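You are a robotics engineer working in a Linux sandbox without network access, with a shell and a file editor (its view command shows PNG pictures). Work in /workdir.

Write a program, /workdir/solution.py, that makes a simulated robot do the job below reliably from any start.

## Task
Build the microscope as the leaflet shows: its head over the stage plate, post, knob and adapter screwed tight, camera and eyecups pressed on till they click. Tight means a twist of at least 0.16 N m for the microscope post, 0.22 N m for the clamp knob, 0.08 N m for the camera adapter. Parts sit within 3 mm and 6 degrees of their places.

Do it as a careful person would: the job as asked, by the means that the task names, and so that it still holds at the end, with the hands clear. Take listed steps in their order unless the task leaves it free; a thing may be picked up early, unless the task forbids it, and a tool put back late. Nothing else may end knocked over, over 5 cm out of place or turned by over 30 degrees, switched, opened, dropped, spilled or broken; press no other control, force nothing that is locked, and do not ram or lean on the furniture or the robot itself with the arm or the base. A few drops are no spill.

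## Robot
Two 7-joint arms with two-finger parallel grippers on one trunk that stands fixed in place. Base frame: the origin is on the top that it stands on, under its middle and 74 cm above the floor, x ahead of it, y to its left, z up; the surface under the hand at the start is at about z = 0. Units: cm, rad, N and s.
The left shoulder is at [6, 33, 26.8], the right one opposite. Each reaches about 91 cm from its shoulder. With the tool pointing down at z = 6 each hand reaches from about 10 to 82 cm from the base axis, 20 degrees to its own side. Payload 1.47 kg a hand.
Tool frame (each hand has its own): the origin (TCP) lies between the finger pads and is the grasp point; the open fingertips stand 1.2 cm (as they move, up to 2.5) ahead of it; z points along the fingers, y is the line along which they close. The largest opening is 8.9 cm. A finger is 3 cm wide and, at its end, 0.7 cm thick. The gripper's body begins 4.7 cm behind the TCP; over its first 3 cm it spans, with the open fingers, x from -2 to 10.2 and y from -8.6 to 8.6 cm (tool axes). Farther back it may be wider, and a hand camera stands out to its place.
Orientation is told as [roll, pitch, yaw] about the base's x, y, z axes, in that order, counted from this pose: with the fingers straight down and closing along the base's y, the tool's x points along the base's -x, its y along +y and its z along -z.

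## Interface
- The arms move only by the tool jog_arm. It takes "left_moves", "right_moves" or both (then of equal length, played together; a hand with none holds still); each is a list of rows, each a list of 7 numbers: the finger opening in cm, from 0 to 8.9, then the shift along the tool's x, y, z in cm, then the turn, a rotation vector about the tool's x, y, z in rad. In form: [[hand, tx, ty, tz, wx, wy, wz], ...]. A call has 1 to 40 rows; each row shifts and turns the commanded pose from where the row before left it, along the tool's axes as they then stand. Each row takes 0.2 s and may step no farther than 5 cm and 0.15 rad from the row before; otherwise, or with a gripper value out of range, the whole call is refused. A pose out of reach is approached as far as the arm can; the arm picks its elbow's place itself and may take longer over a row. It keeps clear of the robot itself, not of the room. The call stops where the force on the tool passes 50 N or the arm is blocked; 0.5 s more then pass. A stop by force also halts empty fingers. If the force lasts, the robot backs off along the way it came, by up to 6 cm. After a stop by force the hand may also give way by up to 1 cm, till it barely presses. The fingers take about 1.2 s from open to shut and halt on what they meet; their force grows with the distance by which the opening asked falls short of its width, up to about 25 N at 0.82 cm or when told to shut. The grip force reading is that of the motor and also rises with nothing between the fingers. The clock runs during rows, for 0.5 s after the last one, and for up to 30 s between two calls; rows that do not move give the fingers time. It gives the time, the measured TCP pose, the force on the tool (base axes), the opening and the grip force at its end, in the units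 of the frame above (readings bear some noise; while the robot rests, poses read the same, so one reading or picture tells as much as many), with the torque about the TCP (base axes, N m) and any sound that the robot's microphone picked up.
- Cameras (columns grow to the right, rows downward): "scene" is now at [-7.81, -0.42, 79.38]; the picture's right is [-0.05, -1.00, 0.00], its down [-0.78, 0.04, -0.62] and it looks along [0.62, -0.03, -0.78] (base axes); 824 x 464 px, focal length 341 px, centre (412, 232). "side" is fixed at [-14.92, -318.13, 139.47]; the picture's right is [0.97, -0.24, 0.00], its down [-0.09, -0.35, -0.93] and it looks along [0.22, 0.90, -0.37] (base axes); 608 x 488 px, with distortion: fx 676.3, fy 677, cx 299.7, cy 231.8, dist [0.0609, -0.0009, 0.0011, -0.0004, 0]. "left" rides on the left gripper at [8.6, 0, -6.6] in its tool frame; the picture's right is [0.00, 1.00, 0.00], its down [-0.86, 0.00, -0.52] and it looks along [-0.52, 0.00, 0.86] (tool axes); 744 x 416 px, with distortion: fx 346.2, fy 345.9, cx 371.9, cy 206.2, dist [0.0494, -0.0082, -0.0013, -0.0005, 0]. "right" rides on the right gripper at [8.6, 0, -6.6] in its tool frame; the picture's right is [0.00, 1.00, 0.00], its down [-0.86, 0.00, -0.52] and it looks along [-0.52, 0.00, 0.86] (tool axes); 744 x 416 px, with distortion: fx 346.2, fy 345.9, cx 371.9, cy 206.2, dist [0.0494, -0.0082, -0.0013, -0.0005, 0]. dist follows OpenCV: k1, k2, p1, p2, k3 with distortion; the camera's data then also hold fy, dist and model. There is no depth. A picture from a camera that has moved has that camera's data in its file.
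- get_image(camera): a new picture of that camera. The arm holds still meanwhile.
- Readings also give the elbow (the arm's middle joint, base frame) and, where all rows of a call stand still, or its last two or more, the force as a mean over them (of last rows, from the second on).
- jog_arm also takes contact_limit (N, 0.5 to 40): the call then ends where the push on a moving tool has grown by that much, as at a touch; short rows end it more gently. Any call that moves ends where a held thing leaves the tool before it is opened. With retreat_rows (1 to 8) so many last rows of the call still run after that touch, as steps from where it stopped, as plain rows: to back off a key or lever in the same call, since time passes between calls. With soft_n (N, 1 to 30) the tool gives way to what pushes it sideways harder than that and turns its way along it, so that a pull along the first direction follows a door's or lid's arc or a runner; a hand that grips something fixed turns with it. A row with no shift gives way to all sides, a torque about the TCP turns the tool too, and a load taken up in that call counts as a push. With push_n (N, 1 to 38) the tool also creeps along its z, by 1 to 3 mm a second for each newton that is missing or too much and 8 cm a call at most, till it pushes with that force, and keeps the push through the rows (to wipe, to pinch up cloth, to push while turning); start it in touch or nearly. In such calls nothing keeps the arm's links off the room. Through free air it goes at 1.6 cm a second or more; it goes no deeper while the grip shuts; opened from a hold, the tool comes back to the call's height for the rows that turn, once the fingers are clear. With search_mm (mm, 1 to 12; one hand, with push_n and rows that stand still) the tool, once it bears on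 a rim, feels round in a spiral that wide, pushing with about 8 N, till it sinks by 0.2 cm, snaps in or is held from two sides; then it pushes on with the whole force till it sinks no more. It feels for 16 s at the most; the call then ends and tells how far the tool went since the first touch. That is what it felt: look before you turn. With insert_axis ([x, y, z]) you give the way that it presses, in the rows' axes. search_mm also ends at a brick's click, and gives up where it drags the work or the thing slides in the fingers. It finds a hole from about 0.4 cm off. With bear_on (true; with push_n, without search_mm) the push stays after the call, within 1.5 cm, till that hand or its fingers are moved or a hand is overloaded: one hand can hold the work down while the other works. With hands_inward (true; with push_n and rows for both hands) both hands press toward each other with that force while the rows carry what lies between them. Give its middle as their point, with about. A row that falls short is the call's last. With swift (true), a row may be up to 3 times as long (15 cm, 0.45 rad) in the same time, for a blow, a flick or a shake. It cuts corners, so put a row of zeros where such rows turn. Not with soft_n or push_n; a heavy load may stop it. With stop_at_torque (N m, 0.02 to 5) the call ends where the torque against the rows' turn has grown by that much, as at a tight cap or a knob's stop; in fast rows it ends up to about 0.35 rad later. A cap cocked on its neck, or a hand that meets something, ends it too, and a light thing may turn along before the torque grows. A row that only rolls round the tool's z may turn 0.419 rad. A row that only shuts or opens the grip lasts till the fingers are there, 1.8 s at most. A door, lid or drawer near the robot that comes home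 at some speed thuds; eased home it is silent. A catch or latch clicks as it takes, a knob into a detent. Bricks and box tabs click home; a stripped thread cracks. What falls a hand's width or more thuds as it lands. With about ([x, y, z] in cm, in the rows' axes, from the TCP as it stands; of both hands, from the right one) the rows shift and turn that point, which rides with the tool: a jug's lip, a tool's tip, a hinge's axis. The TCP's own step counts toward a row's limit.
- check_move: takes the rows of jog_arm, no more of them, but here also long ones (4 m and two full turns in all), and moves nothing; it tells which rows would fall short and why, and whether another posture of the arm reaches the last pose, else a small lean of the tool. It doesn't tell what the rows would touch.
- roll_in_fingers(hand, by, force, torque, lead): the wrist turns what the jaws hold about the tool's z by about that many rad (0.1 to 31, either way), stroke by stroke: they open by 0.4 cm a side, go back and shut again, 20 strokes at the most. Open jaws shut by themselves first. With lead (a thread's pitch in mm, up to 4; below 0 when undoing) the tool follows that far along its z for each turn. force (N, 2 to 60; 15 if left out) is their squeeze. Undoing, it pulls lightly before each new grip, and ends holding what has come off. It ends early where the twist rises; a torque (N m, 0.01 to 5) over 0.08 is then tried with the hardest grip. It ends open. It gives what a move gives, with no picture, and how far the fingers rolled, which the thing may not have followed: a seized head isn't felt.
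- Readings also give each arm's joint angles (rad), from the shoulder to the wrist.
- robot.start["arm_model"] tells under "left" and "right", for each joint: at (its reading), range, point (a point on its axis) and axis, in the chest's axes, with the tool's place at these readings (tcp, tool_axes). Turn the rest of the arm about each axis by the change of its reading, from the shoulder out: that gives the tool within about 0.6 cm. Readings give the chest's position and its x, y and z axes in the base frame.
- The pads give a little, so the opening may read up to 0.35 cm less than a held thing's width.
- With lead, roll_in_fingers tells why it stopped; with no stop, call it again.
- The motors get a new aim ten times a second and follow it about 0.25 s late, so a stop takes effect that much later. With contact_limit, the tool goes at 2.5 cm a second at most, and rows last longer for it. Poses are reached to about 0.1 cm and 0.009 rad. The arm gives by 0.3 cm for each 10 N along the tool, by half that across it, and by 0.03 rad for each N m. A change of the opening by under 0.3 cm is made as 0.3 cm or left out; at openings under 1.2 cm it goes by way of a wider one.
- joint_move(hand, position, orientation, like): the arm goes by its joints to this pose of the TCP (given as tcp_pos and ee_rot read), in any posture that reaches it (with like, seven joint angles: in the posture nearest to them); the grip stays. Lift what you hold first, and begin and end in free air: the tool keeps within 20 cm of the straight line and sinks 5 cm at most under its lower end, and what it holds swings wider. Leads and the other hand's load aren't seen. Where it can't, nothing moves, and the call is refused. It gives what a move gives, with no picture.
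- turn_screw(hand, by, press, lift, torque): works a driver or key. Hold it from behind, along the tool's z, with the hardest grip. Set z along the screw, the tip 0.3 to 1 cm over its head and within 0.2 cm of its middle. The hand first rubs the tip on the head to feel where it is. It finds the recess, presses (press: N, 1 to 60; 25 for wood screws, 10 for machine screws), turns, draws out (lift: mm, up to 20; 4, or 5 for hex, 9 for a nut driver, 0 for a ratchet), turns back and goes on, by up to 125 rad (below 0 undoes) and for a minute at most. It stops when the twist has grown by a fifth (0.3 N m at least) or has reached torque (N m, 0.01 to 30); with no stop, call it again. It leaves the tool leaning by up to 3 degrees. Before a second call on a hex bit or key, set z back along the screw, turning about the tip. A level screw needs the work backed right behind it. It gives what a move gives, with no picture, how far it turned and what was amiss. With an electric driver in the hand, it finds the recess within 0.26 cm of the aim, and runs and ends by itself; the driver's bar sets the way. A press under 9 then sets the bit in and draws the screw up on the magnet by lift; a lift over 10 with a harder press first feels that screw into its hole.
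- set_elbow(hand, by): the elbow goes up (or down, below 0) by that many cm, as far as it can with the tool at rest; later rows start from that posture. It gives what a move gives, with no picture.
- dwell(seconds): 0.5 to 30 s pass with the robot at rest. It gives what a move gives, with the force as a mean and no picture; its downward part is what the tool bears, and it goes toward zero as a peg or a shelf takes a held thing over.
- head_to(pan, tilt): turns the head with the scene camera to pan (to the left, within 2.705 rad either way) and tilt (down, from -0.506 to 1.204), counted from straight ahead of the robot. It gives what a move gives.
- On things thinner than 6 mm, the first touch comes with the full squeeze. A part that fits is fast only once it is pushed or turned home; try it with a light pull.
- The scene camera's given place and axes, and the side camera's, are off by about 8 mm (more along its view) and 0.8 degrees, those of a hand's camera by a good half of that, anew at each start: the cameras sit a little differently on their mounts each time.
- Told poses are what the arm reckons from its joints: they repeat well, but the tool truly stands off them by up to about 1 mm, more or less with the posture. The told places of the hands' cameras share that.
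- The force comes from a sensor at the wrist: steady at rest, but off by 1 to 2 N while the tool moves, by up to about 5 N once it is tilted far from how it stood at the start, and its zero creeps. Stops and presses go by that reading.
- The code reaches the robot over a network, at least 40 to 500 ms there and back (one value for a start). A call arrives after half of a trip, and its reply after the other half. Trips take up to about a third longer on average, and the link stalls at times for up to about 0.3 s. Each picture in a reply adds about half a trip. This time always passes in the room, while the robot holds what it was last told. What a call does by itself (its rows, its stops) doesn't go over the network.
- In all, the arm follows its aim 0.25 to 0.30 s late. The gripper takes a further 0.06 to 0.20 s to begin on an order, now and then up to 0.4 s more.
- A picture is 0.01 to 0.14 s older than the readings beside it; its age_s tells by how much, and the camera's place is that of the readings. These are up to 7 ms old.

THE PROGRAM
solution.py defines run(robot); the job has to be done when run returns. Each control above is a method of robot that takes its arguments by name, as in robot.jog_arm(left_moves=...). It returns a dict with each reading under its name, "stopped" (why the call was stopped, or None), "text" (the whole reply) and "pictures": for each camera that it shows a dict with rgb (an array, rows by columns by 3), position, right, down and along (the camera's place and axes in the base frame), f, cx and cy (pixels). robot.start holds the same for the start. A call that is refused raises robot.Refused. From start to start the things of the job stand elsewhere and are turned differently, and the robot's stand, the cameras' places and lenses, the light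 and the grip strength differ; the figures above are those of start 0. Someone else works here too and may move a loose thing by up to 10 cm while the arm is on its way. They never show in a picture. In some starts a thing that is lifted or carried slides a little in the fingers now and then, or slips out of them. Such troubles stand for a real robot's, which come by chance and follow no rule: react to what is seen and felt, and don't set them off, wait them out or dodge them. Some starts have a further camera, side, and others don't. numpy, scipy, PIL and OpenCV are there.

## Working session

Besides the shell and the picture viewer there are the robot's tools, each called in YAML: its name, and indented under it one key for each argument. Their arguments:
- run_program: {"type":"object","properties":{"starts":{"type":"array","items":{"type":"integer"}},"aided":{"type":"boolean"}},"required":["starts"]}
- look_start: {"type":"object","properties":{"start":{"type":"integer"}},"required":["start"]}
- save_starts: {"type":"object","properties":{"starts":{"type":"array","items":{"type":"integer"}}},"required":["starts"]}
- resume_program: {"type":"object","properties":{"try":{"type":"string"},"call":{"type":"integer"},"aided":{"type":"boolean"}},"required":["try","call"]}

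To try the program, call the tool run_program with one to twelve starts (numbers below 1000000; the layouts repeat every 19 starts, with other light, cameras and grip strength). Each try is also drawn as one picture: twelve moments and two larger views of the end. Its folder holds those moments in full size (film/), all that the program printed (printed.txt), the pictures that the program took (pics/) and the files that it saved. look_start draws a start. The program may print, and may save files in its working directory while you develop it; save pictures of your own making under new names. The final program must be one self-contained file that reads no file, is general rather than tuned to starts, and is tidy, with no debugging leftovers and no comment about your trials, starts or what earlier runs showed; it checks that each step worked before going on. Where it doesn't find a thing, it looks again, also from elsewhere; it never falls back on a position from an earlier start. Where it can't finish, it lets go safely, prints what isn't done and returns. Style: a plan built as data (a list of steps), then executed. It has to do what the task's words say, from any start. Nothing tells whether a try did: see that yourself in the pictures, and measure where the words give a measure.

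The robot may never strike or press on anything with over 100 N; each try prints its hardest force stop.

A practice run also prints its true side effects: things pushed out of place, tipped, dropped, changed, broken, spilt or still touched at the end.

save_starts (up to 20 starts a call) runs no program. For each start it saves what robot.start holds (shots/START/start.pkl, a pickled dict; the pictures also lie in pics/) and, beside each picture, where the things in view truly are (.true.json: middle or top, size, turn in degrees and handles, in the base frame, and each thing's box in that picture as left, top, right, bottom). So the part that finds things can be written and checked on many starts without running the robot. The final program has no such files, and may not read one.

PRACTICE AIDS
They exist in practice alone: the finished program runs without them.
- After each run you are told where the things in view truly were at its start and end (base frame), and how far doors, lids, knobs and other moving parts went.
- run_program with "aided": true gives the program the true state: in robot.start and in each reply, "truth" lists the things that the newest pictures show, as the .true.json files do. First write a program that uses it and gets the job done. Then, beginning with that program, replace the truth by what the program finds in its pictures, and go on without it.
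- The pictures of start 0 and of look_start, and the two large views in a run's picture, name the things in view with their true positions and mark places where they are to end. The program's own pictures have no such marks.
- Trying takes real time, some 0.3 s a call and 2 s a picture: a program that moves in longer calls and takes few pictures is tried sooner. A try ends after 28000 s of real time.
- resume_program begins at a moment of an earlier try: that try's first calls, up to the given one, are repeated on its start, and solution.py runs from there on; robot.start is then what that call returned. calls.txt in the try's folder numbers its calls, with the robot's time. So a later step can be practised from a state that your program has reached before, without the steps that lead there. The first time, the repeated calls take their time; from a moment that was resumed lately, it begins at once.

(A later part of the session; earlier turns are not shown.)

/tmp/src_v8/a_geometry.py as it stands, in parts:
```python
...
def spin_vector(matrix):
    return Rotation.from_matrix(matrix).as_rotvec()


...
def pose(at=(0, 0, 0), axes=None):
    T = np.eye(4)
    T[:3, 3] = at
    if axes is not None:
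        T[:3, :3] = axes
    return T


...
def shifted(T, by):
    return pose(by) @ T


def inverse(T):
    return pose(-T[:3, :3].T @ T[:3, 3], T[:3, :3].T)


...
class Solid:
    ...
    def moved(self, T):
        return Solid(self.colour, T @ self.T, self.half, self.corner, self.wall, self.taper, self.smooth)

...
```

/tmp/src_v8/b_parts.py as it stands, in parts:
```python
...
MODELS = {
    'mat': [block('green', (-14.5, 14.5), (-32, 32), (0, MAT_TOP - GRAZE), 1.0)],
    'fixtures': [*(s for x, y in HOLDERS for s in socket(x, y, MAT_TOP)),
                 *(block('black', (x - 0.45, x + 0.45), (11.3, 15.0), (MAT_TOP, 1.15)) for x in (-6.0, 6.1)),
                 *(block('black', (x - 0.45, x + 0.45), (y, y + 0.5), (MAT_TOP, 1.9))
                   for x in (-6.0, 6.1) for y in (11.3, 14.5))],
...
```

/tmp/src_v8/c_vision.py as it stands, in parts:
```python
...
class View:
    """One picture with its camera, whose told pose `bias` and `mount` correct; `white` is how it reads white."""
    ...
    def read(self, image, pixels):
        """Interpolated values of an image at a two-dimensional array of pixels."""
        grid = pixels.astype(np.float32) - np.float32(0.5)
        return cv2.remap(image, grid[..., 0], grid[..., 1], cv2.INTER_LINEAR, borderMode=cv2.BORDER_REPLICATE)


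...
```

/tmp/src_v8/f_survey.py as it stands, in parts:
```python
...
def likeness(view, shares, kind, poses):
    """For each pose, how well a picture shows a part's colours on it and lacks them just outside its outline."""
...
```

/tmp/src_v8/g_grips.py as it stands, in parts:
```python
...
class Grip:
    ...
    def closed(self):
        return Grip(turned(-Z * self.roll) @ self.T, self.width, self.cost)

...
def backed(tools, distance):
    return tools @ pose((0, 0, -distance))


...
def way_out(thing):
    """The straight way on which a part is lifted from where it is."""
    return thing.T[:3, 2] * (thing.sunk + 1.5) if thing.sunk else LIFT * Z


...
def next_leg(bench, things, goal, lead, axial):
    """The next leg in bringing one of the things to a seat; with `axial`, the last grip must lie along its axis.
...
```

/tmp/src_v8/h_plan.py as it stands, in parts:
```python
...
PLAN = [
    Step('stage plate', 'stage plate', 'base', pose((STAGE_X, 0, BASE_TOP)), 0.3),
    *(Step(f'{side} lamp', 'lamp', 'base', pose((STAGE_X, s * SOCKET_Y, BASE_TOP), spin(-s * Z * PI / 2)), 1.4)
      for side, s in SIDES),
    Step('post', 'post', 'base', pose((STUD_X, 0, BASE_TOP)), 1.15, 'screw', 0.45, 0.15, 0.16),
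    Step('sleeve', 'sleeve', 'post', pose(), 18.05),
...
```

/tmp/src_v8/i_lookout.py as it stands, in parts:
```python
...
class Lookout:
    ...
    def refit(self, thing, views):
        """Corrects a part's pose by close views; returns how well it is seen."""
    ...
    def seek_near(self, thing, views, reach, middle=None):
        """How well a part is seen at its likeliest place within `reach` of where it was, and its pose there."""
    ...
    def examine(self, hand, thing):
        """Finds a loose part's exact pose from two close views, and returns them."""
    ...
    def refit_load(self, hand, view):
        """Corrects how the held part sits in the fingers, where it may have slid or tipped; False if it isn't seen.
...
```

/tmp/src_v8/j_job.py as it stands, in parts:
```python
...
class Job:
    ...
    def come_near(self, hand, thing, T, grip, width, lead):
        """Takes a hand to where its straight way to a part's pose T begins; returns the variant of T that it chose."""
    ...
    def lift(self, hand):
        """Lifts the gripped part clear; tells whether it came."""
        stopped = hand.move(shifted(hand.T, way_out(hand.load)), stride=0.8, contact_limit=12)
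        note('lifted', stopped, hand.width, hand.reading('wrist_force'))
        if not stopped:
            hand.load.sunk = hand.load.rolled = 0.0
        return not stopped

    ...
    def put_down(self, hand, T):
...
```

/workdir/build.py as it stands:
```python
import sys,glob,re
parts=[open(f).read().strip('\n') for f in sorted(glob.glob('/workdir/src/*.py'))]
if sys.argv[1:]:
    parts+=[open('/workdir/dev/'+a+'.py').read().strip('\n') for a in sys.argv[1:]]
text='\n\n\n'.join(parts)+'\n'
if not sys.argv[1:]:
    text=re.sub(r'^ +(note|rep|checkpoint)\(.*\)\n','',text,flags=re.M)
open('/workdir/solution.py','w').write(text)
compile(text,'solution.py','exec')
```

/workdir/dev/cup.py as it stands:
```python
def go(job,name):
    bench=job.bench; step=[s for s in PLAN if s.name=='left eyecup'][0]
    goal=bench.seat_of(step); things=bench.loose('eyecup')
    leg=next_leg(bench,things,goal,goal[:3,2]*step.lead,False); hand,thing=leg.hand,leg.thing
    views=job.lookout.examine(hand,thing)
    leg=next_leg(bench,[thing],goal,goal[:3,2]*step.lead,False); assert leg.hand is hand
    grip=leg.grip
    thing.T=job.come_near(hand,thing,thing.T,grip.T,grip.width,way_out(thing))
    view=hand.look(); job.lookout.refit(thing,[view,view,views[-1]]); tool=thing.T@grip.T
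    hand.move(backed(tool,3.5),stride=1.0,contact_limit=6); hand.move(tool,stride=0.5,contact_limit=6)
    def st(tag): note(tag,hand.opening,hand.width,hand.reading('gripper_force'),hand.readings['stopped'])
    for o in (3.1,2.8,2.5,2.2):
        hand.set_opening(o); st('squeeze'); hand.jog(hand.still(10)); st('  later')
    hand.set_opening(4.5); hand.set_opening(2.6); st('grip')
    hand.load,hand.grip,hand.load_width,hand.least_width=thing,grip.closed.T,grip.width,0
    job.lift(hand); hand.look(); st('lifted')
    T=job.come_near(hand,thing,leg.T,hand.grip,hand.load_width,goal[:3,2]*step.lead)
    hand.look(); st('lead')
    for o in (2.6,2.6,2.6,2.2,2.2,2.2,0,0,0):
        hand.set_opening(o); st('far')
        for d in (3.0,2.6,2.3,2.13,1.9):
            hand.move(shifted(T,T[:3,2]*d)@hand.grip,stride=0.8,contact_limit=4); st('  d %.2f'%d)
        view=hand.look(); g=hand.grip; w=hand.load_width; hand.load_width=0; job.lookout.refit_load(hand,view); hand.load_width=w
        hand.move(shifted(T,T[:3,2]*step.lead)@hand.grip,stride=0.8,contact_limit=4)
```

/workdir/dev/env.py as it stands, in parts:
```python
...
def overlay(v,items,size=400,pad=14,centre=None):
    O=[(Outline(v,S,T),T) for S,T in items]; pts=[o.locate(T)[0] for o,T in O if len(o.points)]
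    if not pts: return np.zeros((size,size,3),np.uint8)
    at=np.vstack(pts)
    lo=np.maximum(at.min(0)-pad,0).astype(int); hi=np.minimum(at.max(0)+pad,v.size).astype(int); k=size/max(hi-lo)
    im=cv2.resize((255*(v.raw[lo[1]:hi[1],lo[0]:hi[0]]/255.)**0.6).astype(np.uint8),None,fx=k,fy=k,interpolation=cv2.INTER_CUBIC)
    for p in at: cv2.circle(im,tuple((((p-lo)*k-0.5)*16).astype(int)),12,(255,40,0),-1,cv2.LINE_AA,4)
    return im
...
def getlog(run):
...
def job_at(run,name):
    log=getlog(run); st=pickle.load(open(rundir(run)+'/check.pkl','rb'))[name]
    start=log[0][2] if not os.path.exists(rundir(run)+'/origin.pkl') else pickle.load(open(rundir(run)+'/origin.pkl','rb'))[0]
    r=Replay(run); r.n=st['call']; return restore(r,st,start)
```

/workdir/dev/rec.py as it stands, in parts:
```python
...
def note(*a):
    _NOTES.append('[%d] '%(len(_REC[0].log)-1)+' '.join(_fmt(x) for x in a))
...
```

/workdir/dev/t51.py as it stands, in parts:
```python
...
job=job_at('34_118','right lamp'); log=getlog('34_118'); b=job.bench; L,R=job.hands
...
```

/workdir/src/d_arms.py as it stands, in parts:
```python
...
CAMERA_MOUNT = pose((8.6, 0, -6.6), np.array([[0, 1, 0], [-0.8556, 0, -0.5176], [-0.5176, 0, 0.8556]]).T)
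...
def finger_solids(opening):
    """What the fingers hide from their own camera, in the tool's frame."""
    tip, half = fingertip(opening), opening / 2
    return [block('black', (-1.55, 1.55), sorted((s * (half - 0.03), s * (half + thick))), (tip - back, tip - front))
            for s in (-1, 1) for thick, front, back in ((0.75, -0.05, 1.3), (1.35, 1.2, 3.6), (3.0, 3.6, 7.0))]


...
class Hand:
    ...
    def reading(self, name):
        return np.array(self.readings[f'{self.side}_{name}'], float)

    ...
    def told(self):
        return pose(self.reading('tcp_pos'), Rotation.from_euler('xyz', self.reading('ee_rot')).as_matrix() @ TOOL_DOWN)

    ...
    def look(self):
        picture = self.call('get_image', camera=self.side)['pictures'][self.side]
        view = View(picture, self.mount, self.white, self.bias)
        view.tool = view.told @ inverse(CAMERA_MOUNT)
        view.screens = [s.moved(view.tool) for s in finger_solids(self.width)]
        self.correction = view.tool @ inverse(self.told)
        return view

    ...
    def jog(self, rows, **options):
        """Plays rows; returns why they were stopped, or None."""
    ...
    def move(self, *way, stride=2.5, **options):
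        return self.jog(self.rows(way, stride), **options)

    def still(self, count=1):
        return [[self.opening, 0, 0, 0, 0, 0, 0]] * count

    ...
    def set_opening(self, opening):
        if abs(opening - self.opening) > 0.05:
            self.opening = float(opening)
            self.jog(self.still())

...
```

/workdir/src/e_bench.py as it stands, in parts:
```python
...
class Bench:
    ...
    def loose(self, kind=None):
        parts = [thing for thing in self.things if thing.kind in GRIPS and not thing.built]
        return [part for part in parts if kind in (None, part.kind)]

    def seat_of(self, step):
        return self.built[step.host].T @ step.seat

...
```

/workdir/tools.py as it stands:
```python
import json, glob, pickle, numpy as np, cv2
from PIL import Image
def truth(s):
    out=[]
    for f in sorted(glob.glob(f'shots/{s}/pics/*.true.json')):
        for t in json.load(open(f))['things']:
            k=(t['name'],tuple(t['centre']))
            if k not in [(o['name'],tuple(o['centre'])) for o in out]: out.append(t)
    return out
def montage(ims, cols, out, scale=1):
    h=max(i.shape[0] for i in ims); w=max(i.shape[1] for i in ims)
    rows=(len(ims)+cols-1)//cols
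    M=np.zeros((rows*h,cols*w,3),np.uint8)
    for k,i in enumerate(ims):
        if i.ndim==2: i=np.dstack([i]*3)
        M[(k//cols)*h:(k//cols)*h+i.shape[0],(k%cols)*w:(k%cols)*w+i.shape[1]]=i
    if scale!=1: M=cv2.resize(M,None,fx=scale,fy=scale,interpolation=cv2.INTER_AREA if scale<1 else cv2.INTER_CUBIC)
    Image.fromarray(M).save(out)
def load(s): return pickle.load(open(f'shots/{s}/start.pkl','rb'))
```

```bash
cd /workdir && python3 - <<'E'
s=open('dev/cup.py').read()
i=s.index("    for o in (3.1,2.8")
s=s[:i]+'''    hand.set_opening(2.6); st('grip')
    hand.load,hand.grip,hand.load_width,hand.least_width=thing,grip.closed.T,grip.width,0
    job.lift(hand); hand.look(); st('lifted')
    T=job.come_near(hand,thing,leg.T,hand.grip,hand.load_width,goal[:3,2]*step.lead)
    hand.look(); st('lead'); g0=hand.grip
    for o in CYCLES:
        hand.move(shifted(T,T[:3,2]*10)@hand.grip,stride=1.5); hand.jog(hand.still(4))
        hand.set_opening(o); st('far')
        hand.move(shifted(T,T[:3,2]*step.lead)@hand.grip,stride=1.5); st('lead')
        if hand.move(shifted(T,T[:3,2]*2.13)@hand.grip,stride=0.8,contact_limit=4): st('STOPPED')
        view=hand.look(); w=hand.load_width; hand.load_width=0; job.lookout.refit_load(hand,view); hand.load_width=w
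        note('cup in tool',inverse(hand.grip)[:3,3],inverse(hand.grip)[:3,2],hand.width)
        if hand.width<3: break
CYCLES=[2.6]*6+[2.2]*6+[0]*8
'''
open('dev/cup.py','w').write(s)
E
python3 dev/resume.py 34_123 'left eyecup' cup
```

```text
034_start123 call 517 refused before 0 t 1240.2
```

resume_program:
  try: "034_start123"
  call: 517
  aided: true

```text
start 123: the program ran to its end; ended at 1417 s after 119 calls; force stops 0; side effects: ms cup1 is still touched; picture: runs/036_start123/film.png
truly, at the start (base frame, cm): stage plate middle [33.1, 35.9, 0.8], turned -29.0 degrees; spot lamp middle [62.3, -3.3, 1.2], turned 87.0 degrees; spot lamp middle [62.2, -24.5, 1.3], turned -37.0 degrees; spacer sleeve middle [56.3, -15.8, 6.2], turned 87.0 degrees; focus arm middle [40.9, -13.5, 3.7], turned 90.0 degrees; microscope head middle [40.2, -24.2, 6.6], turned 90.0 degrees; eyepiece middle [36.5, 21.5, 3.2], turned 90.0 degrees; eyepiece middle [42.7, 20.2, 3.2], turned -42.0 degrees; microscope post middle [46.2, 15.2, 2.4], turned 90.0 degrees; clamp knob middle [64.9, 7.5, 1.0], turned 138.0 degrees; eyecup middle [49.7, 21.5, 1.5], turned 90.0 degrees; eyecup middle [56.5, 21.5, 1.5], turned 90.0 degrees; camera adapter middle [54.6, 40.2, 1.9], turned 163.0 degrees; microscope camera middle [37.3, 26.9, 2.6], turned 17.0 degrees; microscope leaflet middle [19.6, -5.6, 13.3], turned 89.0 degrees; microscope base middle [46.5, 2.0, 2.2], turned 90.0 degrees
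truly, at the end (base frame, cm): stage plate middle [47.1, 2.0, 2.7], turned 68.0 degrees; spot lamp middle [47.1, 6.9, 6.1], turned -90.0 degrees; spot lamp middle [47.1, -3.0, 6.1], turned 90.0 degrees; spacer sleeve middle [38.7, 2.0, 7.8], turned 85.0 degrees; focus arm middle [43.5, 2.0, 16.3], turned 90.0 degrees; microscope head middle [49.2, 2.0, 17.0], turned 89.0 degrees; eyepiece middle [54.3, -1.2, 22.3], turned -143.0 degrees; eyepiece middle [54.4, 5.0, 22.3], turned 81.0 degrees; clamp knob middle [38.7, 2.0, 20.2], turned 114.0 degrees; eyecup middle [49.7, 21.5, 1.5], turned 90.0 degrees; eyecup middle [57.8, 4.7, 25.6], turned 89.0 degrees; camera adapter middle [47.0, 2.0, 21.8], turned -137.0 degrees; microscope camera middle [47.0, 2.0, 24.8], turned 3.0 degrees; microscope base middle [46.5, 2.0, 2.2], turned 90.0 degrees; work tray middle [46.5, 2.0, 1.1], turned 90.0 degrees; microscope leaflet middle [19.6, -5.6, 13.3], turned 89.0 degrees
cpu 10
```

```bash
cd /workdir && grep -v 'load fits' runs/036_start123/notes.txt | cut -c1-130 | awk '/ far | lead /{printf "%s:%s ", $3,$4; next}/ load eyecup/{printf "%s ",$NF; next}{print}'
```

```text
[4] refit eyecup [ 0.05 -0.03 -0.16] up [-0.01 -0.01  1.  ] 0.48
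[9] refit eyecup [-0.02  0.1   0.02] up [-0.    0.01  1.  ] 0.47
[12] grip 2.60 2.69 2.0 None
[13] lifted None 2.69 [ 0.3 -0.4 -0.9]
[14] lifted 2.60 2.69 1.5 None
2.60:2.69 2.60:2.69 2.60:2.69 0.38 [22] cup in tool [-1.45  0.    2.71] [ 0.72  0.   -0.69] 3.11
2.60:3.33 2.60:3.33 0.42 [27] cup in tool [-1.47  0.03  2.69] [ 0.72  0.   -0.69] 3.33
2.60:3.33 2.60:3.33 0.41 [32] cup in tool [-1.46  0.03  2.69] [ 0.72  0.   -0.69] 3.33
2.60:3.33 2.60:3.33 0.47 [37] cup in tool [-1.47  0.03  2.69] [ 0.72  0.   -0.69] 3.33
2.60:3.33 2.60:3.33 0.43 [42] cup in tool [-1.47  0.02  2.69] [ 0.72  0.01 -0.69] 3.33
2.60:3.33 2.60:3.33 0.48 [47] cup in tool [-1.47  0.02  2.69] [ 0.73  0.01 -0.69] 3.33
2.20:3.33 2.20:3.33 0.45 [53] cup in tool [-1.47  0.02  2.69] [ 0.73  0.01 -0.69] 3.33
2.20:3.33 2.20:3.33 0.45 [58] cup in tool [-1.46  0.02  2.69] [ 0.72  0.01 -0.69] 3.33
2.20:3.33 2.20:3.33 0.43 [63] cup in tool [-1.46  0.02  2.69] [ 0.72  0.01 -0.69] 3.33
2.20:3.33 2.20:3.33 0.49 [68] cup in tool [-1.46  0.02  2.69] [ 0.73  0.01 -0.69] 3.33
2.20:3.33 2.20:3.33 0.42 [73] cup in tool [-1.46  0.03  2.68] [ 0.73  0.01 -0.69] 3.33
2.20:3.33 2.20:3.33 0.44 [78] cup in tool [-1.46  0.03  2.68] [ 0.73  0.01 -0.69] 3.33
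0.00:3.33 0.00:3.33 0.46 [84] cup in tool [-1.46  0.02  2.68] [ 0.73  0.01 -0.69] 3.33
0.00:3.33 0.00:3.33 0.41 [89] cup in tool [-1.45  0.03  2.68] [ 0.73  0.01 -0.69] 3.33
0.00:3.33 0.00:3.33 0.42 [94] cup in tool [-1.45  0.02  2.68] [ 0.72  0.01 -0.69] 3.33
0.00:3.33 0.00:3.33 0.44 [99] cup in tool [-1.45  0.03  2.68] [ 0.72  0.01 -0.69] 3.33
0.00:3.33 0.00:3.33 0.44 [104] cup in tool [-1.45  0.03  2.67] [ 0.73  0.01 -0.69] 3.33
0.00:3.33 0.00:3.33 0.39 [109] cup in tool [-1.45  0.03  2.67] [ 0.73  0.01 -0.68] 3.33
0.00:3.33 0.00:3.33 0.42 [114] cup in tool [-1.43  0.04  2.67] [ 0.72  0.   -0.69] 3.33
0.00:3.33 0.00:3.33 0.43 [119] cup in tool [-1.43  0.03  2.67] [ 0.72  0.   -0.69] 3.33
```

```bash
cd /workdir && cat > dev/cup.py <<'E'
def go(job,name):
    bench=job.bench; step=[s for s in PLAN if s.name=='left eyecup'][0]
    goal=bench.seat_of(step); things=bench.loose('eyecup')
    leg=next_leg(bench,things,goal,goal[:3,2]*step.lead,False); hand,thing=leg.hand,leg.thing
    views=job.lookout.examine(hand,thing)
    leg=next_leg(bench,[thing],goal,goal[:3,2]*step.lead,False); assert leg.hand is hand
    grip=leg.grip; home=thing.T
    def st(tag): note(tag,hand.opening,hand.width,hand.reading('gripper_force'),hand.readings['stopped'])
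    for o,off in CYCLES:
        G=backed(grip.T,off)
        thing.T=job.come_near(hand,thing,thing.T,G,grip.width,way_out(thing))
        view=hand.look(); job.lookout.refit(thing,[view,view]+views[-1:]); tool=thing.T@G
        hand.move(backed(tool,3.5),stride=1.0,contact_limit=6); hand.move(tool,stride=0.5,contact_limit=6)
        hand.set_opening(o)
        hand.load,hand.grip,hand.load_width,hand.least_width=thing,G,grip.width,0
        job.lift(hand)
        T=job.come_near(hand,thing,leg.T,hand.grip,hand.load_width,goal[:3,2]*step.lead); w0=hand.width
        if hand.move(shifted(T,T[:3,2]*2.13)@hand.grip,stride=0.8,contact_limit=4): st('STOPPED')
        hand.jog(hand.still(3))
        view=hand.look(); w=hand.load_width; hand.load_width=0; job.lookout.refit_load(hand,view); hand.load_width=w
        d=inverse(hand.grip)@G
        note('RESULT',o,off,w0,hand.width,(inverse(hand.grip)-inverse(G))[:3,3],spin_vector(d[:3,:3]))
        if hand.width<3: break
        hand.move(shifted(T,T[:3,2]*step.lead)@hand.grip,stride=0.8)
        job.put_down(hand,home); views=job.lookout.examine(hand,thing)
CYCLES=[(2.5,0),(0,0),(2.5,0),(0,0),(2.5,0.3),(0,0.3),(2.5,0.3),(0,0.3),(2.5,0.6),(0,0.6),(2.5,0.6),(0,0.6),(2.5,0.8),(0,0.8)]
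E
python3 dev/resume.py 34_123 'left eyecup' cup
```

```text
034_start123 call 517 refused before 0 t 1240.2
```

resume_program:
  try: "034_start123"
  call: 517
  aided: true

```text
start 123: the program ran to its end; ended at 1696 s after 264 calls; force stops 0; side effects: ms cup1 on the floor; picture: runs/037_start123/film.png
truly, at the start (base frame, cm): stage plate middle [33.1, 35.9, 0.8], turned -29.0 degrees; spot lamp middle [62.3, -3.3, 1.2], turned 87.0 degrees; spot lamp middle [62.2, -24.5, 1.3], turned -37.0 degrees; spacer sleeve middle [56.3, -15.8, 6.2], turned 87.0 degrees; focus arm middle [40.9, -13.5, 3.7], turned 90.0 degrees; microscope head middle [40.2, -24.2, 6.6], turned 90.0 degrees; eyepiece middle [36.5, 21.5, 3.2], turned 90.0 degrees; eyepiece middle [42.7, 20.2, 3.2], turned -42.0 degrees; microscope post middle [46.2, 15.2, 2.4], turned 90.0 degrees; clamp knob middle [64.9, 7.5, 1.0], turned 138.0 degrees; eyecup middle [49.7, 21.5, 1.5], turned 90.0 degrees; eyecup middle [56.5, 21.5, 1.5], turned 90.0 degrees; camera adapter middle [54.6, 40.2, 1.9], turned 163.0 degrees; microscope camera middle [37.3, 26.9, 2.6], turned 17.0 degrees; microscope leaflet middle [19.6, -5.6, 13.3], turned 89.0 degrees; microscope base middle [46.5, 2.0, 2.2], turned 90.0 degrees
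truly, at the end (base frame, cm): stage plate middle [47.1, 2.0, 2.7], turned 68.0 degrees; spot lamp middle [47.1, 6.9, 6.1], turned -90.0 degrees; spot lamp middle [47.1, -3.0, 6.1], turned 90.0 degrees; spacer sleeve middle [38.7, 2.0, 7.8], turned 85.0 degrees; focus arm middle [43.5, 2.0, 16.3], turned 90.0 degrees; microscope head middle [49.2, 2.0, 17.0], turned 89.0 degrees; eyepiece middle [54.3, -1.2, 22.3], turned -143.0 degrees; eyepiece middle [54.4, 5.0, 22.3], turned 81.0 degrees; clamp knob middle [38.7, 2.0, 20.2], turned 114.0 degrees; eyecup middle [49.7, 21.5, 1.5], turned 90.0 degrees; eyecup middle [75.0, 8.1, -36.2], turned 180.0 degrees; camera adapter middle [47.0, 2.0, 21.8], turned -137.0 degrees; microscope camera middle [47.0, 2.0, 24.8], turned 3.0 degrees; microscope base middle [46.5, 2.0, 2.2], turned 90.0 degrees; work tray middle [46.5, 2.0, 1.1], turned 90.0 degrees; microscope leaflet middle [19.6, -5.6, 13.3], turned 89.0 degrees
cpu 21
```

```bash
cd /workdir && grep 'RESULT\|STOP\|HEARD\|Error\|Trouble\|NoWay' runs/037_start123/notes.txt | cut -c1-170
```

```text
[18] RESULT 2.50 0 2.60 3.36 [-0.06  0.02 -0.06] [ 0.   -0.01  0.  ]
[45] RESULT 0 0 1.68 3.33 [-0.14  0.03 -0.05] [-0.   -0.17 -0.  ]
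[73] RESULT 2.50 0 2.60 3.33 [-0.07  0.02  0.01] [-0.   -0.04  0.  ]
[100] RESULT 0 0 1.71 3.33 [-0.18  0.03  0.02] [-0.   -0.14 -0.  ]
[128] RESULT 2.50 0.30 2.44 3.33 [0.01 0.03 0.04] [-0.   -0.01  0.  ]
[155] RESULT 0 0.30 1.68 3.33 [0.   0.03 0.02] [-0.   -0.01  0.  ]
[182] RESULT 2.50 0.30 2.52 3.33 [-0.02  0.02  0.06] [-0.   -0.03  0.  ]
[209] RESULT 0 0.30 1.68 3.33 [-0.32  0.03 -0.18] [-0.   -0.16 -0.  ]
[237] RESULT 2.50 0.60 2.35 3.33 [-0.11  0.03 -0.09] [-0.   -0.02  0.  ]
[263] HEARD thud
[263] STOP jog_arm stopped in row 3 (left hand): the held thing left the tool; the commanded pose is now the measured one
[264] RESULT 0 0.60 1.68 0.00 [0. 0. 0.] [0. 0. 0.]
```

```bash
cd /workdir && cat src/f_survey.py | sed -n '1,262p'
```

```text
# ---------------------------------------------------------------- finding things

MAT_COLOUR = np.array([0.425, 0.68, 0.535])
SEEN, WELL_SEEN, PLAINLY_SEEN = 0.2, 0.32, 0.52


def white_of(views):
    """How a camera reads white, judged by the green mat, since white itself may be overexposed."""
    rgb = np.vstack([view.raw[::2, ::2].reshape(-1, 3) for view in views]).astype(float)
    green = (rgb[:, 1] > 1.25 * rgb[:, 0]) & (rgb[:, 1] > 1.08 * rgb[:, 2]) & (rgb[:, 1] > 30)
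    return np.percentile(rgb[green], 80, axis=0) / MAT_COLOUR if green.sum() > 200 else np.percentile(rgb, 90, axis=0)


def seek_base(views, low, high, cell):
    """The rough pose of the white base on its green mat, with a score."""
    pattern = [block('green', (-14, 14), (-16, 16), (0, MAT_TOP)), *Thing('base', pose(Z * MAT_TOP)).solids()]
    score, T = Chart(views, low, high, cell).seek(pattern, np.arange(-0.3, 0.31, 0.05), 1)[0]
    return score, shifted(T, Z * MAT_TOP)


def calibrate(hand, views, base):
    """Finds how the hand's camera really sits, and the base's pose, from views of the base."""
    hand.white = white_of(views)
    for view in views:
        view.set_white(hand.white)
    base = seek_base(views, base[:2, 3] - 20, base[:2, 3] + 20, 0.3)[1]
    prior = np.array([0.4, 0.4, 0.4, 0.01, 0.01, 0.01, 1, 1, 0.05, 1e-3, 1e-3, 0.03])
    values, strength = np.zeros(12), 0.0
    for reach in (14, 9, 5, 3, 2):
        outlines = outlines_of(views, MODELS['base'], nudged(base, values[6:]))
        for outline in outlines:
            outline.search(nudged(base, values[6:]), reach)

        def slips(guess):
            return [o.slip(nudged(base, guess[6:]), nudged(o.view.told, guess[:6])) for o in outlines]

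        values = settle(outlines, slips, max(0.7, reach / 2), prior / 2, values)
        strength = support(outlines, slips(values))
        hand.mount = nudged(np.eye(4), values[:6])
        for view in views:
            view.set_mount(hand.mount)
    return nudged(base, values[6:]), strength


def resting(kind, axes):
    """The pose at the origin in which a model that is turned by `axes` stands on z = 0."""
    points = hull_points(kind) @ np.transpose(axes)
    return pose(-np.r_[(points.min(0) + points.max(0))[:2] / 2, points[:, 2].min()], axes)


def usual_rests(kind):
    """How a part lies when it is laid out."""
    if kind == 'lamp':
        return [resting(kind, spin(X * s * PI / 2 - s * X * 0.04)) for s in (-1, 1)]
    if kind == 'post':
        return [shifted(resting(kind, spin(Y * PI / 2)), Z * 0.45)]
    return [resting(kind, np.eye(3))]


@cache
def all_rests(kind):
    """How a part may lie after a fall: on any face of its hull that has the centre of mass over it."""
    volumes = [s.half[2] * (np.prod(s.half[:2]) - np.prod(s.half[:2] - s.wall) * bool(s.wall)) for s in MODELS[kind]]
    faces = -ConvexHull(hull_points(kind) - np.average([s.T[:3, 3] for s in MODELS[kind]], 0, volumes)).equations
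    faces = faces[np.argsort(faces[:, 3])]
    ups, heights, found = faces[:, :3], faces[:, 3], []
    for up in ups[(heights[:, None] * ups @ ups.T <= heights + 1e-4).all(1)]:
        up = np.array([-math.hypot(*up[:2]), 0, up[2]]) if kind in ROUND else up
        if all(up @ other < 0.95 for other in found) and (up[2] > -0.99 or kind not in (*ENDS_ALIKE, 'lamp', 'post')):
            found.append(up)
    return [resting(kind, swing(up, Z)) for up in found]


def useful_rests(thing):
    """How a part may be put down, the best for a new grip first: upright, or for a lamp on its side. Last, as it is."""
    best = Y * math.copysign(1, thing.T[2, 1]) if thing.kind == 'lamp' else Z
    return [*sorted(all_rests(thing.kind), key=lambda rest: -rest[2, :3] @ best), resting(thing.kind, thing.T[:3, :3])]


def freedom_on_ground(kind, T, shift, lift, tilt, turn):
    """The motions of a part at rest that a fit may use, as columns in the part's own axes."""
    back, middle = T[:3, :3].T, Thing(kind, np.eye(4)).middle()
    columns = [np.r_[back @ v, 0, 0, 0] for v in (X * shift, Y * shift, Z * lift)]
    for v in (X * tilt, Y * tilt, Z * turn):
        about = back @ v * ((1, 1, 0) if kind in ROUND else 1)
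        columns.append(np.r_[np.cross(middle, about), about])
    return np.transpose(columns)


def fit_loose(views, kind, T, others, reaches=(8, 4, 2), shift=0.6):
    return fit(views, MODELS[kind], T, freedom_on_ground(kind, T, shift, 0.25, 0.1, 0.2), others, reaches)


def leanings(bench, kind, T):
    """The pose T of a part and, if it is a small one over a step in the ground, that pose tipped down the step."""
    points = apply(T, hull_points(kind))
    heights = bench.ground(points[:, :2] + np.array([(0.6, 0.6), (-0.6, -0.6)])[:, None]).mean(0)
    uphill, middle, poses = unit(np.r_[(heights - heights.mean()) @ points[:, :2], 0]), pose(points.mean(0)), [T]
    for lean in (0.15, 0.3) if np.ptp(heights) and np.ptp(points[:, :2], axis=0).max() < 8 else ():
        leaning = middle @ turned(np.cross(uphill, Z) * lean) @ inverse(middle) @ T
        corners = apply(leaning, hull_points(kind))
        poses.append(shifted(leaning, Z * (bench.ground(corners[:, :2]) - corners[:, 2]).max()))
    return poses


@cache
def skin(kind):
    """Points spread over a model's surface, with their outward normals and their colours."""
    def distances(points):
        return np.array([s.distance(points) for s in MODELS[kind]])

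    corners = hull_points(kind)
    points = np.random.default_rng(0).uniform(corners.min(0) - 0.5, corners.max(0) + 0.5, (20000, 3))
    points = points[np.abs(distances(points).min(0) - 0.25) < 0.1][:160]
    apart = distances(points)
    normals = unit(np.stack([distances(points + 0.01 * axis).min(0) - apart.min(0) for axis in (X, Y, Z)], -1))
    colours = np.array([COLOURS.index(s.colour) for s in MODELS[kind]])[apart.argmin(0)]
    return points - normals * apart.min(0)[:, None], normals, colours


def likeness(view, shares, kind, poses):
    """For each pose, how well a picture shows a part's colours on it and lacks them just outside its outline."""
    points, normals, colours = skin(kind)
    eyes = np.einsum('nij,ni->nj', poses[:, :3, :3], view.eye - poses[:, :3, 3])
    facing, score = unit(eyes) @ normals.T, 0.0
    for out, weights, gain in ((-0.1, ramp(facing, 0, 0.5), 1.0), (0.35, ramp(np.abs(facing), 0.4, 0.1), -0.5)):
        pixels = np.clip(view.project(carried(points + out * normals, poses)), 0, view.size - 1).astype(int)
        weights = weights / np.sqrt(np.bincount(colours)[colours])
        shown = shares[colours, pixels[..., 1], pixels[..., 0]]
        score = score + gain * (weights * shown).sum(1) / (weights.sum(1) + 0.1)
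    return score


def tumbled_poses(bench, shares, kind, place):
    """Some unlike poses around a place in which a part, leaning in any way, matches its colours in some views.

    `shares` maps each view to its colours. A swarm of poses is shaken less and less, and each time those that match
    best and lie lowest are kept.
    """
    rng, middle = np.random.default_rng(0), Thing(kind, np.eye(4)).middle()
    rests = np.array(all_rests(kind))[rng.integers(len(all_rests(kind)), size=1200), :3, :3]
    axes, at = spin(np.outer(rng.uniform(-PI, PI, len(rests)), Z)) @ rests, np.tile(place * (1, 1, 0), (len(rests), 1))
    for shake in (1.0, 0.8, 0.6, 0.45, 0.3, 0.2, 0.12, 0.08):
        axes = spin(rng.normal(0, 0.35 * shake, at.shape)) @ axes
        at = at + rng.normal(0, shake, at.shape) * (1.2, 1.2, 0.8)
        poses = np.tile(np.eye(4), (len(at), 1, 1))
        poses[:, :3, :3], poses[:, :3, 3] = axes, at - axes @ middle
        points = carried(skin(kind)[0][:60], poses)
        rise = np.maximum((bench.ground(points[..., :2]) - points[..., 2]).max(1) - 0.15, 0)
        at[:, 2], poses[:, 2, 3] = at[:, 2] + rise, poses[:, 2, 3] + rise
        match = np.mean([likeness(view, share, kind, poses) for view, share in shares.items()], 0)
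        order = np.argsort(0.035 * at[:, 2] - match)
        marks = (axes[:, :, 2] if kind in ROUND else axes.reshape(-1, 9))[order[:300]]
        rivals = np.tril(np.linalg.norm(marks[:, None] - marks, axis=-1) < 0.6, -1).sum(1)
        kept = np.repeat(order[:300][rivals < 8][:50], 10)
        axes, at = axes[kept], at[kept]
    return poses[order[:300][rivals == 0][:4]]


def shows_mark(view, kind, T, others):
    """1 where a view shows the dark hole under a knob or the grey disc on a camera at pose T, -1 where it lacks."""
    end = T if kind == 'knob' else T @ pose(3.8 * Z, spin(X * PI))
    sight = end[:3, 3] - view.eye
    if unit(sight) @ end[:3, 2] < 0.3 or first_hit(others, view.eye, unit(sight)[None])[0] < np.linalg.norm(sight):
        return 0
    rings = view.project(apply(end, [[spin(Z * k * PI / 4) @ X * radius for k in range(8)] for radius in (0.15, 1.15)]))
    middle, face = view.read(view.rgb, rings)[..., 0].mean(1)
    marked = middle < 0.55 * face if kind == 'knob' else view.read(view.colour[BLUE], rings[1]).mean() < 0.5
    return 1 if marked else -1


def right_end_up(thing, views, others):
    """A part's pose, or that pose turned end for end if the part is round and the views show it so."""
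    kind, body = thing.kind, max(MODELS[thing.kind], key=lambda s: s.half.prod()).T
    poses = [thing.T, thing.T @ body @ turned(X * PI) @ inverse(body)]
    if kind in ENDS_ALIKE:
        return max(poses, key=lambda T: T[2, 2])
    if kind in ('knob', 'camera') and (thing.upset or thing.T[2, 2] < 0.95):
        return max(poses, key=lambda T: sum(shows_mark(view, kind, T, others) for view in views) + 0.5 * T[2, 2])
    if kind not in ROUND or thing.T[2, 2] > 0.95:
        return thing.T
    fits = [fit_loose(views, kind, T, others) for T in poses]
    worth = [strength * sum(likeness(view, view.colour, kind, T[None])[0] for view in views) for T, strength in fits]
    return fits[1][0] if worth[1] > 1.05 * worth[0] else thing.T


def overlap(a, b):
    """How deep two things reach into each other, narrow hollows counted as filled."""
    return max(-clearance([s.filled() for s in two.solids()], carried(model_balls(one.kind), one.T[None]),
                          model_balls(one.kind)[:, 3])[0] for one, two in ((a, b), (b, a)))


def hidden_share(view, thing, others=()):
    """How much of a thing lies outside a view or behind the fingers or other solids."""
    points = apply(thing.T, hull_points(thing.kind)[::5])
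    depth = first_hit([*view.screens, *others], view.eye, unit(points - view.eye))[0]
    return np.mean(~view.inside(view.project(points), 10) | (depth < np.linalg.norm(points - view.eye, axis=1) - 0.5))


def best_views(views, thing, others, count=3):
    """The views that show a thing nearest and most fully."""
    return sorted(views, key=lambda view: np.linalg.norm(thing.middle() - view.eye)
                  * (1 + 4 * hidden_share(view, thing, others)))[:count]


def seek_part(bench, chart, kind, known, fallen):
    """How well a part is seen at its likeliest place that no known thing takes up, and its fitted pose there.

    It lies as it was laid out, unless it has `fallen`.
    """
    found, count = [], 6 if fallen else 4
    for rest in usual_rests(kind) + all_rests(kind) * fallen:
        solids = [s.moved(rest) for s in MODELS[kind]]
        upright = kind in ROUND and abs(rest[2, 2]) > 0.9
        for score, T in chart.seek(solids, [0.0] if upright else np.arange(36) * PI / 18, 3 * count):
            found.append((score, Thing(kind, T @ rest)))
    found.sort(key=lambda f: -f[0])
    others = [s for thing in known for s in thing.solids()]

    def is_free(thing, depth=0.8, among=known):
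        return all(overlap(thing, other) < depth for other in among)

    def try_out(score, views, start, reaches=(6, 3, 2)):
        T, strength = fit_loose(views, kind, start, others, reaches)
        strength *= ramp(np.mean([hidden_share(view, Thing(kind, T), others) for view in views]), 0.8, 0.35)
        if is_free(Thing(kind, T), among=[o for o in known if o.built or o.kind == kind or strength < WELL_SEEN]):
            fitted.append((strength * max(score, 0) ** 0.5 * (1.15 if T[2, 2] > 0.95 else 1), strength, T))

    likeliest = list(islice((f for f in found if is_free(f[1])), count))
    fitted = [(0.0, 0.0, (likeliest or found)[0][1].T)]
    for score, thing in likeliest:
        for start in leanings(bench, kind, thing.T):
            try_out(score, best_views(chart.views, thing, others), start)
    places = []
    for score, thing in found:
        if not fallen or len(places) == 4 or max(fitted, key=lambda f: f[0])[1] > PLAINLY_SEEN:
            break
        if all(np.linalg.norm(thing.middle() - place) > 3 for place in places) and is_free(thing, 2.0):
            places.append(thing.middle())
            views = best_views(chart.views, thing, others)
            for start in tumbled_poses(bench, {view: chart.colours[view] for view in views}, kind, thing.middle()):
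                try_out(score, views, start, (8, 6, 4, 3, 2))
    return max(fitted, key=lambda f: f[0])[1:]


def find_part(bench, chart, kind, known, upset=False):
    """Seeks a part as it was laid out, and in any pose if that fails or it is known to be upset."""
    laid = (-1.0, None) if upset else seek_part(bench, chart, kind, known, False)
    if laid[0] >= WELL_SEEN + 0.1 * (kind == 'lamp'):
        return laid
    fallen = seek_part(bench, chart, kind, known, True)
    return fallen if fallen[0] > laid[0] + 0.08 else laid


def find_leaflet(views, mat):
    """How well the easel is seen at its likeliest place behind the mat, and its pose there."""
    chart = Chart(views, (5, -55), (mat[0, 3] - 5, 50), 0.6)
    behind = chart.grid[..., 0] < mat[0, 3] - 23.5
    fits = [fit(views, MODELS['leaflet'], T, freedom_on_ground('leaflet', T, 3, 0.01, 0.001, 0.1), (), (20, 10, 5, 2))
            for _, T in chart.seek(MODELS['leaflet'], np.arange(-0.5, 0.51, 0.035), 4, 3, behind)]
    return max(fits, key=lambda f: f[1])[::-1]
```

```bash
cd /workdir && cat runs/033_start123/pics/630_left.json | tr -d ' \n' | cut -c1-600; echo; grep -n "class View" -A22 src/c_vision.py; grep -n "SEEN" src/c_vision.py; python3 - <<'E'
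exec(open('/workdir/dev/env.py').read())
held=[];
for run in ('35_123','36_123','37_123'):
    for n,a,r in getlog(run)[1:]:
        if n=='jog_arm' and isinstance(r,dict) and abs(a.get('left_moves',[[0]])[0][0]-2.5)<0.01 and r['left_grip_width']<2.9: held.append((r['left_grip_width'],r['left_gripper_force']))
print(held)
e=[r['left_gripper_force'] for n,a,r in getlog('34_123')[1:] if n=='jog_arm' and isinstance(r,dict) and 'left_moves' in a and len(a['left_moves'])==1 and a['left_moves'][0][0]>2]
print(e)
E
```

```text
{"position":[57.97,17.44,32.76],"right":[1.0,0.0022,-0.0048],"down":[0.0037,-0.9324,0.3615],"along":[-0.0037,-0.3615,-0.9324],"f":346.2,"cx":371.9,"cy":206.2,"fy":345.9,"dist":[0.0494,-0.0082,-0.0013,-0.0005,0],"model":"radial","age_s":0.041}

13:class View:
14-    """One picture with its camera, whose told pose `bias` and `mount` correct; `white` is how it reads white."""
15-
16-    def __init__(self, picture, mount=np.eye(4), white=(180.0, 180.0, 180.0), bias=0.0):
17-        u, _, v = np.linalg.svd(np.array([picture['right'], picture['down'], picture['along']], float).T)
18-        self.told = pose(np.add(picture['position'], bias), u @ v)
19-        self.focal = np.array([picture['f'], picture.get('fy', picture['f'])], float)
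20-        self.centre = np.array([picture['cx'], picture['cy']], float)
21-        self.distortion = np.array(picture.get('dist', [0.0] * 5), float)
22-        self.raw = np.asarray(picture['rgb'])[..., :3]
23-        self.size = np.array(self.raw.shape[1::-1])
24-        self.tool, self.screens = None, []
25-        self.set_mount(mount)
26-        self.set_white(white)
27-
28-    def set_mount(self, mount):
29-        self.T = self.told @ mount
30-        self.eye = self.T[:3, 3]
31-
32-    def set_white(self, white):
33-        self.rgb = cv2.GaussianBlur(self.raw.astype(np.float32), (0, 0), 0.6) / np.float32(white)
34-        r, g, b = cv2.split(cv2.GaussianBlur(self.rgb, (0, 0), 0.7))
35-        light = (r + g + b) / 3
[(2.55, 2.1), (2.55, 2.7), (2.6, 2.6), (2.6, 2.1), (2.63, 2.7), (2.6, 2.0), (2.88, 3.5), (2.44, 2.9), (2.6, 2.5), (2.52, 2.7), (2.32, 2.0), (2.35, 3.5)]
[0.0, 0.1, 0.1, 0.0, 0.2, 0.0, 0.2, 0.0, 0.0, 0.1, 0.1, 0.0, 0.1, 0.1, 0.1, 0.2, 0.1, 0.1, 0.0, 0.2, 0.1, 0.0]
```

```bash
cd /workdir && cat > dev/t53.py <<'E'
exec(open('/workdir/dev/env.py').read())
import json
job=job_at('34_123','left eyecup'); b=job.bench; L,R=job.hands
d='runs/033_start123/pics/'
def V(name):
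    p=json.load(open(d+name+'.json')); p['rgb']=np.array(Image.open(d+name+'.png').convert('RGB')); h=L if 'left' in name else R
    v=View(p,h.mount,h.white,h.bias); v.tool=v.told@inverse(CAMERA_MOUNT); v.screens=[s.moved(v.tool) for s in finger_solids(8.9)]; return v
thing=max(b.loose('eyecup'),key=lambda t:t.T[0,3]); thing.dropped=True
thing.T=pose((59,5,0))
views=[V(n) for n in('630_left','632_left','636_left')]
s,T=job.lookout.seek_near(thing,views,17); print(s,T)
thing.T=T
ims=[overlay(v,[(MODELS['eyecup'],T)],300,30) for v in views]
v2=[V(n) for n in('685_left','687_left')]
print(job.lookout.refit(thing,v2)); print(job.lookout.seek_near(thing,v2,13))
ims+=[overlay(v,[(MODELS['eyecup'],thing.T)],300,30) for v in v2]
Image.fromarray(np.hstack([cv2.resize(i,(300,300)) for i in ims])).save('/tmp/m.png')
print([likeness(v,v.colour,'eyecup',thing.T[None]) for v in views+v2])
o=[t for t in b.loose('eyecup') if t is not thing][0]
print([likeness(v,v.colour,'eyecup',o.T[None]) for v in views+[V('640_left'),V('642_left')]])
E
python3 dev/t53.py
```

```text
seek eyecup [[-0.02 -0.99 -0.16] /  [50.02 10.25  3.93]] 0.34
0.3410731307398127 [[-0.48  0.88 -0.02 50.02]
 [ 0.15  0.06 -0.99 10.25]
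 [-0.86 -0.48 -0.16  3.93]
 [ 0.    0.    0.    1.  ]]
refit eyecup [-0.31  0.18 -0.02] up [-0.87 -0.48  0.01] 0.15
0.14538641558450893
seek eyecup [[-0.01 -0.63  0.78] /  [49.91 11.4   2.99]] 0.27
(np.float64(0.2717901162373019), array([[ 0.93, -0.36, -0.01, 49.91],
       [ 0.28,  0.73, -0.63, 11.4 ],
       [ 0.23,  0.58,  0.78,  2.99],
       [ 0.  ,  0.  ,  0.  ,  1.  ]]))
[array([0.4]), array([0.56]), array([0.51]), array([0.4]), array([0.31])]
[array([0.8]), array([0.84]), array([0.53]), array([0.82]), array([0.84])]
```

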